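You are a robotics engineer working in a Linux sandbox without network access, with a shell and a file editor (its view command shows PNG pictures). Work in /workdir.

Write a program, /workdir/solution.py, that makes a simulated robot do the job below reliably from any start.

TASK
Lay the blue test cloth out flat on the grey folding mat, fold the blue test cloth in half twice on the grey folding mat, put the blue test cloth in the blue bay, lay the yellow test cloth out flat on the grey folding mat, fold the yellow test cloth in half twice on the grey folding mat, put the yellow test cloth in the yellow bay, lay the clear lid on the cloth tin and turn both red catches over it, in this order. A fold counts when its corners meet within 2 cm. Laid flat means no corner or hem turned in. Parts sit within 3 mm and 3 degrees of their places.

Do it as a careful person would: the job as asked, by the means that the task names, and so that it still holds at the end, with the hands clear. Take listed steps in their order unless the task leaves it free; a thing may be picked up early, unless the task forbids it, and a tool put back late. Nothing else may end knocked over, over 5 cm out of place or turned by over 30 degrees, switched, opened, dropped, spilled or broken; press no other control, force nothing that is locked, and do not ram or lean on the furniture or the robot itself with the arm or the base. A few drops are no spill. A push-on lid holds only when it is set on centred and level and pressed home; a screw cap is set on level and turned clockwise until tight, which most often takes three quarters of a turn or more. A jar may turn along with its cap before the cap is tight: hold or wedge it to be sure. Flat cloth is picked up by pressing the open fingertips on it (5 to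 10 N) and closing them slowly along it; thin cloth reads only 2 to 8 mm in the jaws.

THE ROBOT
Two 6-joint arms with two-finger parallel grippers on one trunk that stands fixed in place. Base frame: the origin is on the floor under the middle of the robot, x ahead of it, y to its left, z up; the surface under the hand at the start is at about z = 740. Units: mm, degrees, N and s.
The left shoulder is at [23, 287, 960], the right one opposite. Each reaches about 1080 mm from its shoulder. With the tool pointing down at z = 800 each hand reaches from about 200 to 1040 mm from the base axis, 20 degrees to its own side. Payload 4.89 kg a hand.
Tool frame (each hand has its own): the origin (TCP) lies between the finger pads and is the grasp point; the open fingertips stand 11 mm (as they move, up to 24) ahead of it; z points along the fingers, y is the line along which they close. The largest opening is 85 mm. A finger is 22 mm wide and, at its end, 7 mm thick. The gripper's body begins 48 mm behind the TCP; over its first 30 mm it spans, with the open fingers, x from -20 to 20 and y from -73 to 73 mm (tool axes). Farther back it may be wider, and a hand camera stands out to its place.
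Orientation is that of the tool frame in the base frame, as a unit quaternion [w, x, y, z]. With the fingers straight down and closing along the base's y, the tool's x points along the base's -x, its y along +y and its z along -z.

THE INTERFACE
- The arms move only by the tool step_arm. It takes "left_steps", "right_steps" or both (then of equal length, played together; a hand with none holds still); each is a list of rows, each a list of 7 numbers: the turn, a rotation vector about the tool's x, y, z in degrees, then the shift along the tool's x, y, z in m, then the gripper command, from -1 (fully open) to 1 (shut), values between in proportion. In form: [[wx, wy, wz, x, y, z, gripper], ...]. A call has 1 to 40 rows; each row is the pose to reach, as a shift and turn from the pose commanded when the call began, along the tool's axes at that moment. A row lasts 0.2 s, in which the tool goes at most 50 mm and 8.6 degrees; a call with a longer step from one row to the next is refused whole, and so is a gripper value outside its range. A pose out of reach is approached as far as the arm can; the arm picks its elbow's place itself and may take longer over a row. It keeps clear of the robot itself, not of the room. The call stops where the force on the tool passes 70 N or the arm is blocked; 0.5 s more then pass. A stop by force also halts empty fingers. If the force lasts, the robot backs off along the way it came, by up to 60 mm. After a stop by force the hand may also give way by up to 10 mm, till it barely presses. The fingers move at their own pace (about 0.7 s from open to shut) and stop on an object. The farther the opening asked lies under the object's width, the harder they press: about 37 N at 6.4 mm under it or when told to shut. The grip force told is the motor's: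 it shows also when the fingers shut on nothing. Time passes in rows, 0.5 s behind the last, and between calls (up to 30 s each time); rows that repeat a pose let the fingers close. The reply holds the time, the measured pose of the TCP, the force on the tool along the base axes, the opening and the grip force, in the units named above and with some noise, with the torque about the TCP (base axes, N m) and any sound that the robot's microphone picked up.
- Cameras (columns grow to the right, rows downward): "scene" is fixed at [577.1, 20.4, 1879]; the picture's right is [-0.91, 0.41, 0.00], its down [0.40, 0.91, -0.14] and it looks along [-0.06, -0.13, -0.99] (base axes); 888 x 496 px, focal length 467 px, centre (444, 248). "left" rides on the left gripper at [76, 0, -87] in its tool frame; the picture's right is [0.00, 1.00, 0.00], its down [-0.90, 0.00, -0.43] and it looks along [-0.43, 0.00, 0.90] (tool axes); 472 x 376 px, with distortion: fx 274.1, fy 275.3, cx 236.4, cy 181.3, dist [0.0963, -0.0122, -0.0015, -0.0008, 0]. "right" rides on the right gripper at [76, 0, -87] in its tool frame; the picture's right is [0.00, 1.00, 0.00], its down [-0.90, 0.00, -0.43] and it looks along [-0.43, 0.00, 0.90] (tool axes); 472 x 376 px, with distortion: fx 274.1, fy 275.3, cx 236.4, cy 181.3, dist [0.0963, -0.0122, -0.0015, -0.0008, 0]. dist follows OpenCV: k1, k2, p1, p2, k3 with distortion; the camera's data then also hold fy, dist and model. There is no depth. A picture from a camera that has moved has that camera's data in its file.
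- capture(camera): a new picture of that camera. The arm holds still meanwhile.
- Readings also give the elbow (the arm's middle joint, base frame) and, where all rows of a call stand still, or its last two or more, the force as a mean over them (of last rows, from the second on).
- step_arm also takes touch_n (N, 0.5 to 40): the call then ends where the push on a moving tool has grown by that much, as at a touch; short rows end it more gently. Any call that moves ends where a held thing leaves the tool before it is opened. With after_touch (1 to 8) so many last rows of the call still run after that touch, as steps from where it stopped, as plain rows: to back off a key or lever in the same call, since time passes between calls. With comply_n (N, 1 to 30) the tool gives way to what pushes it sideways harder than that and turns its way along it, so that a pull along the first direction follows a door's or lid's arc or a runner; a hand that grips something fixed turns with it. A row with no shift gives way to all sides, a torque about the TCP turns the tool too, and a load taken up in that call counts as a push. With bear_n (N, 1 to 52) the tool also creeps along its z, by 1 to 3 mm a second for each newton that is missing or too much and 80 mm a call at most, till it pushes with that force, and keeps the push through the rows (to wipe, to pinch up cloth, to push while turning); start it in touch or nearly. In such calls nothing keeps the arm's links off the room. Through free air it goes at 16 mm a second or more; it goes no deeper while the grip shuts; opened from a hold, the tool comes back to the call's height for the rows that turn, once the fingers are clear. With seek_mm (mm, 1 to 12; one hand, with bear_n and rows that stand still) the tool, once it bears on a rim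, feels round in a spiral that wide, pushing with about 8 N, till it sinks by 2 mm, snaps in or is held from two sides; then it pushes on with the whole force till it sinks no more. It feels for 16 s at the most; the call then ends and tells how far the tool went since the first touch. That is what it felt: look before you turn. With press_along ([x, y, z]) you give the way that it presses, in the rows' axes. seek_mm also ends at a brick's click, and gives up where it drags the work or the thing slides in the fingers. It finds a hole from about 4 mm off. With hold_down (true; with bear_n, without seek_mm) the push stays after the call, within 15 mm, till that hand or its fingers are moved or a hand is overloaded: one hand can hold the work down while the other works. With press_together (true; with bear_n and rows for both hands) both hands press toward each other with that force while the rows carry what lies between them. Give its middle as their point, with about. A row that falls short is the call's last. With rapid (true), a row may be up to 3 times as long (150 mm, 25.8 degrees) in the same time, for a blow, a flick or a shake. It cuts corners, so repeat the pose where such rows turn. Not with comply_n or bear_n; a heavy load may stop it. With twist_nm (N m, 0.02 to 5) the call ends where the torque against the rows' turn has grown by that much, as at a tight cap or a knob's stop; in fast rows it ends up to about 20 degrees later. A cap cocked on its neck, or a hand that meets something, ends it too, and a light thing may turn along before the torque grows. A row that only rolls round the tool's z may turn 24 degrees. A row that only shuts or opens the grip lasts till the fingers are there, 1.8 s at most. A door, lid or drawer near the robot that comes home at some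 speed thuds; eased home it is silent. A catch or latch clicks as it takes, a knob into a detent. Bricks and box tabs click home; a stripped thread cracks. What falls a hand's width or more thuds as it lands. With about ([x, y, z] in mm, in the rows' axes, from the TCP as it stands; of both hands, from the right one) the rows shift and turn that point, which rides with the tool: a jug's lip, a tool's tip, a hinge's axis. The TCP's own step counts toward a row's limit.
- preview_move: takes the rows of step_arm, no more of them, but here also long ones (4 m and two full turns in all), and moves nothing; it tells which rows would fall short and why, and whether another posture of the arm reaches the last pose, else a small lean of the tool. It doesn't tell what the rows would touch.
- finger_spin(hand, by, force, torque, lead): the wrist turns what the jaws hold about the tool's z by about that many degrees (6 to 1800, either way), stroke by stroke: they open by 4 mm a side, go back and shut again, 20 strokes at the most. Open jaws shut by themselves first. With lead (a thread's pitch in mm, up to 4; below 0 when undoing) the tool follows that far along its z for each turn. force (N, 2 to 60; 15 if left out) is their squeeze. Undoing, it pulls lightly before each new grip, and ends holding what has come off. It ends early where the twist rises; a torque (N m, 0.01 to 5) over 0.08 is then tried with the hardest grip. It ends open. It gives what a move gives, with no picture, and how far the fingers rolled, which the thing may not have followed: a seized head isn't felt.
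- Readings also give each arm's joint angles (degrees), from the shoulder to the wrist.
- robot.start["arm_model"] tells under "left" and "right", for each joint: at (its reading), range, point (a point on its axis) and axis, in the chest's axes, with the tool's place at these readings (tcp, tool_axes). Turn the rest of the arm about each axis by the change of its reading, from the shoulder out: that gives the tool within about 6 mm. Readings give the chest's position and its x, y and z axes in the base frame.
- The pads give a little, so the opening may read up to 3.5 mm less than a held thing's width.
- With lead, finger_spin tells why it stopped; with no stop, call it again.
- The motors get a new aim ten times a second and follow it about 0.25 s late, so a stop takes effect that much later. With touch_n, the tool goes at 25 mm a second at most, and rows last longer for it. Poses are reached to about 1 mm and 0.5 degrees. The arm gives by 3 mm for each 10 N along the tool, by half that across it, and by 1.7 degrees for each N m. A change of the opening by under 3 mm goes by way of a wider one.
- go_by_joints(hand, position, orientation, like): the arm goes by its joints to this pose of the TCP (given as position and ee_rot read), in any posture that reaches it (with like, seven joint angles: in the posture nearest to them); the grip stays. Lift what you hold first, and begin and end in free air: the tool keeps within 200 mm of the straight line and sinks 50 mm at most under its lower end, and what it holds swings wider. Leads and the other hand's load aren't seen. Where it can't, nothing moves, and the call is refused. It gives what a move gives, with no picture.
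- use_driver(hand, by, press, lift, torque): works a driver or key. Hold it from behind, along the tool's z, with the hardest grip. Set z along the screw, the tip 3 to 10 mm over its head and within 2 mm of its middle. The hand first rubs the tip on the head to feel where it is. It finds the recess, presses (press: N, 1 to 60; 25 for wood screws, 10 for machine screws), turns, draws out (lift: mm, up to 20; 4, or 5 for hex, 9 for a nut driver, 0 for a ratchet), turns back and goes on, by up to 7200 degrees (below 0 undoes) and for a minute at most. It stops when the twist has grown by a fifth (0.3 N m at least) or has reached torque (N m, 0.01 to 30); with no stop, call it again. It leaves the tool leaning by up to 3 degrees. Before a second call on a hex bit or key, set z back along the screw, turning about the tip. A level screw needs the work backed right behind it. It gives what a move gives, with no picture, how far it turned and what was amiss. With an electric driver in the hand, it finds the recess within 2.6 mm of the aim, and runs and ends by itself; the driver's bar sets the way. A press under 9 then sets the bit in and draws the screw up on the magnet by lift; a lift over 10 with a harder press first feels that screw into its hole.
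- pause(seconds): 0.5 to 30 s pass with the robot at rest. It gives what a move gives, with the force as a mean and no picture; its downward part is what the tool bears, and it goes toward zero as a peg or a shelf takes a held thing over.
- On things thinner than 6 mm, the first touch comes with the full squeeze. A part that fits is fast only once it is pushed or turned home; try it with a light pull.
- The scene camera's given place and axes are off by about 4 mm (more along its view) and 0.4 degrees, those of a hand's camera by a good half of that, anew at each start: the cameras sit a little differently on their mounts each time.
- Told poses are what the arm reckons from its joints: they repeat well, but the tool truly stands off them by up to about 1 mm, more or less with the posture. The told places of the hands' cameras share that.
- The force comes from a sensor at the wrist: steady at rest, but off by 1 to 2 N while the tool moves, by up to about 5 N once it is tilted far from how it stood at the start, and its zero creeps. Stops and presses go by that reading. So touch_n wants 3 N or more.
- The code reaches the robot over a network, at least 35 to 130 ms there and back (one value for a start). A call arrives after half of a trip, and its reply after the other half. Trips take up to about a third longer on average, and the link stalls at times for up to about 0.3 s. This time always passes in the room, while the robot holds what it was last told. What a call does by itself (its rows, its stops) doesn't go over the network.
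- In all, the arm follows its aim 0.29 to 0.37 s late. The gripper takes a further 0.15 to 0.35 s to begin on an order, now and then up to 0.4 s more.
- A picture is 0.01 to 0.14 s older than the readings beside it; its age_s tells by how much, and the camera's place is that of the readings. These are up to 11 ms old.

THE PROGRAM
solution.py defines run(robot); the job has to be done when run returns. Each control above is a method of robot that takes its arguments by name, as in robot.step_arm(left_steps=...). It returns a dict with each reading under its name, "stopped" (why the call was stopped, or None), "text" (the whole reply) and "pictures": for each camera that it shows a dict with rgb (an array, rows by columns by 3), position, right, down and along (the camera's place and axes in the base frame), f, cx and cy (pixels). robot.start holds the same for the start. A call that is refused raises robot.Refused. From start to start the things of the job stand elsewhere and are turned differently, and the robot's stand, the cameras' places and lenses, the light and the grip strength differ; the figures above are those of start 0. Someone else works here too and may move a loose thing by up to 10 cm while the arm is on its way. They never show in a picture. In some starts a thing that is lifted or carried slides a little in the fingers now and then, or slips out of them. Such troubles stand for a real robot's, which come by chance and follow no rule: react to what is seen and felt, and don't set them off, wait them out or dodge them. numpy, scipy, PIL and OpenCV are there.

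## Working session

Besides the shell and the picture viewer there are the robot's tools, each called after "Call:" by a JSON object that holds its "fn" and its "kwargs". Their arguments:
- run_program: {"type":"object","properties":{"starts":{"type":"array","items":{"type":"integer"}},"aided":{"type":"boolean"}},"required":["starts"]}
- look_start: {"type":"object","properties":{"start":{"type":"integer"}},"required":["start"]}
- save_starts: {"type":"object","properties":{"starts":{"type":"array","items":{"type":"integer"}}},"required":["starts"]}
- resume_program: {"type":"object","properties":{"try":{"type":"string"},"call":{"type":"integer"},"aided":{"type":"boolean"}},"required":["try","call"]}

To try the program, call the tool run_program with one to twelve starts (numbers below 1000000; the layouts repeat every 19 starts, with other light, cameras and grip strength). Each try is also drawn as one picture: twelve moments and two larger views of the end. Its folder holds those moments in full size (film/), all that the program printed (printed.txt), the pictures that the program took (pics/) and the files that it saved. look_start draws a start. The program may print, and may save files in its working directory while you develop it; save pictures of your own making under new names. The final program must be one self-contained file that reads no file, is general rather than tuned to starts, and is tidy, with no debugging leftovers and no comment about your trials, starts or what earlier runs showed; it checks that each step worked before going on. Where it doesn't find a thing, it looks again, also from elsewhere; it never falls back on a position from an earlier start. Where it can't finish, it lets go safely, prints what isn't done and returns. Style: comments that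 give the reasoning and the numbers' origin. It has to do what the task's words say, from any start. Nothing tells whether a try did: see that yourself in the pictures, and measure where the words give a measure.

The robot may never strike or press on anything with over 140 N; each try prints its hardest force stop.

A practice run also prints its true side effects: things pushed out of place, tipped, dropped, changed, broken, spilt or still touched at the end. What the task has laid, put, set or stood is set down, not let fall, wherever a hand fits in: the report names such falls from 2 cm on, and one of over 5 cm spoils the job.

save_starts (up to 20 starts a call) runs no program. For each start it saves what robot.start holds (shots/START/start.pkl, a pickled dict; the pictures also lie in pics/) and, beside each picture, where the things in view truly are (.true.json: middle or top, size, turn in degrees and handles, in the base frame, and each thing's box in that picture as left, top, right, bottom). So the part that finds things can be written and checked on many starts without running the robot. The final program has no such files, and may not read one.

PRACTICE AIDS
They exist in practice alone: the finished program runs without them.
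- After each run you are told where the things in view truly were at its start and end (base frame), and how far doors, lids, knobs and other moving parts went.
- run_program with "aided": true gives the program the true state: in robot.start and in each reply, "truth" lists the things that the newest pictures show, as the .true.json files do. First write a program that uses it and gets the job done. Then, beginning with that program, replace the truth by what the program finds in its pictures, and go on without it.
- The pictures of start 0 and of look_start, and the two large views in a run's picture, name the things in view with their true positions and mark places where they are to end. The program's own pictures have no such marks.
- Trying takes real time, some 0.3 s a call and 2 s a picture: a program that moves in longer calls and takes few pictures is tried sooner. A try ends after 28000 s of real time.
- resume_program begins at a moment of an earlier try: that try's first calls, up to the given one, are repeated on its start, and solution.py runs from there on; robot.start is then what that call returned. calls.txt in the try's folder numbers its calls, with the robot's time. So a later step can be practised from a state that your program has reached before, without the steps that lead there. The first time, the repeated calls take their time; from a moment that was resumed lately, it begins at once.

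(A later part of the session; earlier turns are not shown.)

View /workdir/dev/v/s.jpg

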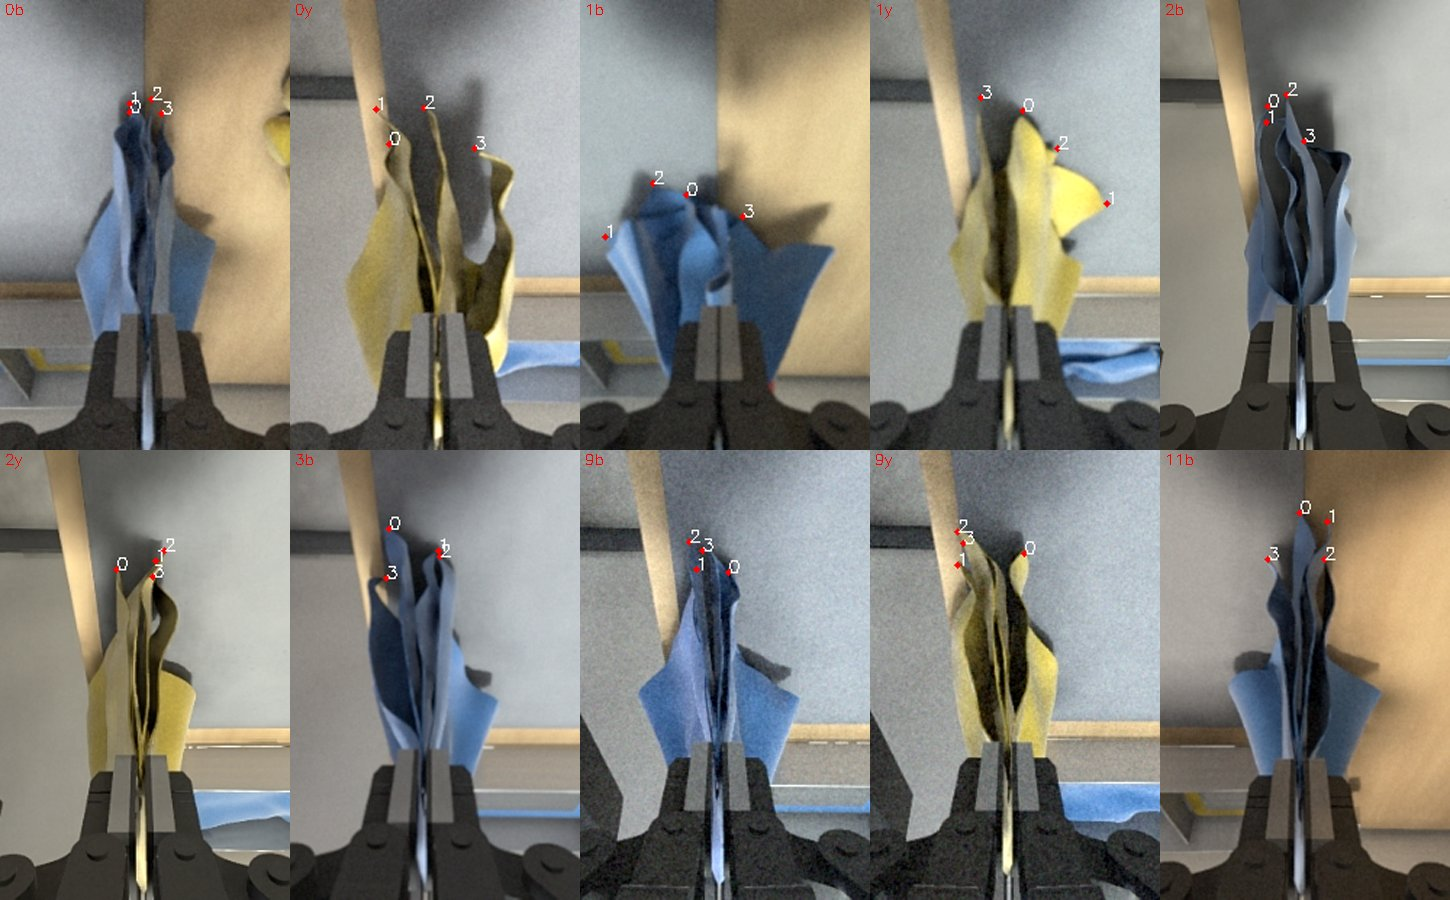

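```bash
cd /workdir/runs; for d in 053_start12 053_start7 050_start4; do echo == $d; grep -h -B6 -m2 "out of reach" $d/log.txt | grep -v TRUE | cut -c1-420 | grep "PAIR\|reach\|GRIP"; done; grep -l "out of reach" 05[023]*/log.txt; grep -h "out of reach" 053_start12/log.txt | cut -c1-330
```

```text
== 053_start12
GRIP 1.6 2.1 nip
[71 443s t=147.0] step_arm 16  l:[396.3, -175.2, 834.7] F[0.1, -0.4, -0.2] T[0.06, 0.02] g1.6/27.0 r:[589.5, -146.6, 840.2] F[0.1, 0.0, -0.9] T[0.0, 0.0] g2.1/30.8 | left hand out of reach, approached as far as the arm can: row 2 (row 2: the arm would meet the other arm; short by 16.0 mm and 1.0 degrees) | right hand out of reach, approached as far as the arm can: row 2 (row 2: the arm would meet the other arm; short
[72 448s t=147.9] step_arm 40 {'touch_n': 3} l:[396.5, -175.1, 834.7] F[0.0, -0.4, -0.2] T[0.06, 0.01] g1.6/27.0 r:[590.4, -148.1, 840.7] F[-0.1, -0.4, -1.0] T[0.06, -0.03] g2.1/31.2 | left hand out of reach, approached as far as the arm can: row 1 (row 1: the arm would meet the other arm; short by 3.0 mm and 0.0 degrees)
== 053_start7
GRIP 1.5 1.9 nip
[45 199s t=89.1] step_arm 13  l:[559.9, 9.1, 826.1] F[13.1, 13.7, 0.4] T[-0.89, 0.93] g1.5/43.9 r:[479.1, -49.0, 827.1] F[-13.7, -14.1, -1.6] T[0.9, -0.98] g1.9/42.0 | left hand out of reach, approached as far as the arm can: row 2 (row 2: the arm would meet the other arm; short by 26.0 mm and 1.0 degrees) | right hand out of reach, approached as far as the arm can: row 2 (row 2: the arm would meet the other arm; sho
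[49 266s t=101.5] step_arm 6  l:[353.6, -33.6, 843.2] F[-13.5, 29.3, 7.5] T[-2.51, -1.17] g27.8/0.2 r:[357.8, -127.7, 846.3] F[13.2, -29.1, -7.8] T[1.73, 1.06] g27.8/0.0 | left hand out of reach, approached as far as the arm can: row 6 (row 6: the arm would meet the other arm; short by 8.0 mm and 0.0 degrees)
== 050_start4
[63 534s t=144.2] step_arm 13  l:[505.2, -39.0, 885.3] F[-0.4, 0.2, 0.2] T[-0.04, -0.05] g44.9/0.0 r:[655.6, -64.7, 899.4] F[0.2, -0.4, -0.4] T[0.06, 0.03] g45.1/0.1 | left hand out of reach, approached as far as the arm can: row 8 (row 8: the arm would meet the other arm; short by 16.0 mm and 1.0 degrees) | right hand out of reach, approached as far as the arm can: row 8 (row 8: the arm would meet the other arm; sho
[64 536s t=146.5] step_arm 5  l:[504.9, -38.5, 943.4] F[0.2, -0.8, -0.4] T[0.09, 0.03] g27.5/0.0 r:[654.8, -64.6, 969.0] F[0.3, -0.2, -0.2] T[0.04, 0.05] g27.9/0.1 | left hand out of reach, approached as far as the arm can: row 5 (row 5: the arm would meet the other arm; short by 11.0 mm and 0.0 degrees)
050_start4/log.txt
052_start3/log.txt
053_start12/log.txt
053_start7/log.txt
[71 443s t=147.0] step_arm 16  l:[396.3, -175.2, 834.7] F[0.1, -0.4, -0.2] T[0.06, 0.02] g1.6/27.0 r:[589.5, -146.6, 840.2] F[0.1, 0.0, -0.9] T[0.0, 0.0] g2.1/30.8 | left hand out of reach, approached as far as the arm can: row 2 (row 2: the arm would meet the other arm; short by 16.0 mm and 1.0 degrees) | right hand out of reac
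[72 448s t=147.9] step_arm 40 {'touch_n': 3} l:[396.5, -175.1, 834.7] F[0.0, -0.4, -0.2] T[0.06, 0.01] g1.6/27.0 r:[590.4, -148.1, 840.7] F[-0.1, -0.4, -1.0] T[0.06, -0.03] g2.1/31.2 | left hand out of reach, approached as far as the arm can: row 1 (row 1: the arm would meet the other arm; short by 3.0 mm and 0.0 degrees)
[73 453s t=149.1] step_arm 40 {'touch_n': 3} l:[397.8, -174.4, 835.9] F[0.0, -0.5, -0.5] T[0.08, 0.0] g1.6/27.3 r:[591.9, -150.5, 844.0] F[-0.5, -0.1, -0.3] T[0.0, -0.06] g2.1/30.6 | left hand out of reach, approached as far as the arm can: row 2 (row 2: the arm would meet the other arm; short by 5.0 mm and 0.0 degrees)
[74 458s t=150.2] step_arm 40 {'touch_n': 3} l:[399.0, -173.6, 836.6] F[-0.4, -0.3, -0.6] T[0.05, -0.06] g1.6/27.6 r:[593.0, -152.9, 848.0] F[0.0, 0.6, -0.8] T[-0.08, 0.01] g2.1/30.7 | left hand out of reach, approached as far as the arm can: row 2 (row 2: the arm would meet the other arm; short by 5.0 mm and 0.0 degrees)
[75 464s t=151.1] step_arm 29  l:[401.9, -172.5, 837.9] F[-0.1, -0.2, -0.3] T[0.04, -0.01] g1.6/27.2 r:[599.8, -148.9, 861.4] F[-0.5, 0.4, -0.8] T[-0.07, -0.06] g2.1/30.7 | left hand out of reach, approached as far as the arm can: row 1 (row 1: the arm would meet the other arm; short by 23.0 mm and 7.0 degrees)
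[76 468s t=152.0] step_arm 25  l:[401.8, -172.3, 838.9] F[-0.2, -0.1, -0.4] T[0.04, -0.02] g1.6/27.1 r:[596.0, -148.7, 868.1] F[0.0, 0.1, -0.6] T[-0.02, 0.01] g2.1/30.9 | left hand out of reach, approached as far as the arm can: row 1 (row 1: the arm would meet the other arm; short by 17.0 mm and 8.0 degrees) | right hand out of
[77 471s t=152.7] step_arm 25  l:[401.9, -172.3, 838.8] F[0.0, -0.3, -0.3] T[0.03, 0.0] g1.6/27.6 r:[596.3, -149.0, 868.2] F[-0.7, 0.7, -0.4] T[-0.11, -0.11] g2.1/30.7 STOP stopped in row 1 (left hand): the arm was blocked (arm near the other  | left hand out of reach, approached as far as the arm can: row 1 (row 1: the arm woul
[79 480s t=156.8] step_arm 11  l:[372.1, -165.6, 911.0] F[0.2, -0.5, -0.2] T[0.07, 0.01] g27.6/0.1 r:[565.7, -148.8, 939.2] F[-0.4, 0.5, -0.3] T[-0.07, -0.08] g85.3/0.1 | left hand out of reach, approached as far as the arm can: row 1 (row 1: the arm would meet the other arm; short by 31.0 mm and 3.0 degrees) | right hand out of
[94 564s t=184.2] step_arm 16  l:[412.3, -185.1, 819.5] F[0.1, -0.6, -0.3] T[0.08, 0.01] g10.9/30.7 r:[601.8, -185.0, 829.3] F[-0.7, -0.5, -0.7] T[0.08, -0.1] g2.3/30.8 | left hand out of reach, approached as far as the arm can: row 2 (row 2: the arm would meet the other arm; short by 30.0 mm and 2.0 degrees) | right hand out of
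[95 572s t=185.4] step_arm 40 {'touch_n': 3} l:[413.6, -184.3, 820.8] F[-0.1, -0.4, -0.2] T[0.05, -0.01] g10.9/30.8 r:[603.7, -187.0, 832.4] F[-1.2, 0.1, -0.8] T[0.0, -0.15] g2.3/30.8 | left hand out of reach, approached as far as the arm can: row 2 (row 2: the arm would meet the other arm; short by 5.0 mm and 0.0 degrees)
[96 578s t=186.5] step_arm 40 {'touch_n': 3} l:[415.3, -182.7, 821.9] F[0.2, -0.6, -0.5] T[0.08, 0.03] g10.9/31.0 r:[604.1, -189.0, 835.5] F[-1.0, 0.0, -0.9] T[0.02, -0.14] g2.3/30.1 | left hand out of reach, approached as far as the arm can: row 2 (row 2: the arm would meet the other arm; short by 4.0 mm and 0.0 degrees)
[97 584s t=187.6] step_arm 40 {'touch_n': 3} l:[416.8, -181.4, 823.9] F[-0.2, -0.5, -0.2] T[0.06, -0.01] g10.9/30.7 r:[605.6, -190.7, 838.6] F[-1.1, 0.7, -0.8] T[-0.09, -0.13] g2.3/30.8 | left hand out of reach, approached as far as the arm can: row 2 (row 2: the arm would meet the other arm; short by 4.0 mm and 0.0 degrees)
[98 591s t=188.5] step_arm 28  l:[419.6, -179.9, 825.8] F[0.1, -0.5, -0.4] T[0.06, 0.03] g10.9/30.5 r:[611.9, -184.6, 853.8] F[-0.7, 0.1, -0.6] T[-0.01, -0.11] g2.3/31.0 | left hand out of reach, approached as far as the arm can: row 1 (row 1: the arm would meet the other arm; short by 25.0 mm and 7.0 degrees)
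[99 596s t=189.4] step_arm 24  l:[419.4, -180.0, 825.9] F[-0.1, -0.5, 0.0] T[0.06, 0.01] g10.9/31.0 r:[607.7, -184.4, 862.5] F[0.0, -0.2, -0.2] T[0.04, -0.01] g2.3/30.6 | left hand out of reach, approached as far as the arm can: row 1 (row 1: the arm would meet the other arm; short by 20.0 mm and 8.0 degrees) | right hand out of
[100 601s t=190.2] step_arm 24  l:[419.3, -180.0, 825.9] F[0.3, -0.5, 0.0] T[0.07, 0.05] g10.9/30.3 r:[607.8, -184.5, 862.4] F[-0.9, -0.2, 0.2] T[0.03, -0.15] g2.3/30.8 STOP stopped in row 1 (left hand): the arm was blocked (arm near the other  | left hand out of reach, approached as far as the arm can: row 1 (row 1: the arm wou
```

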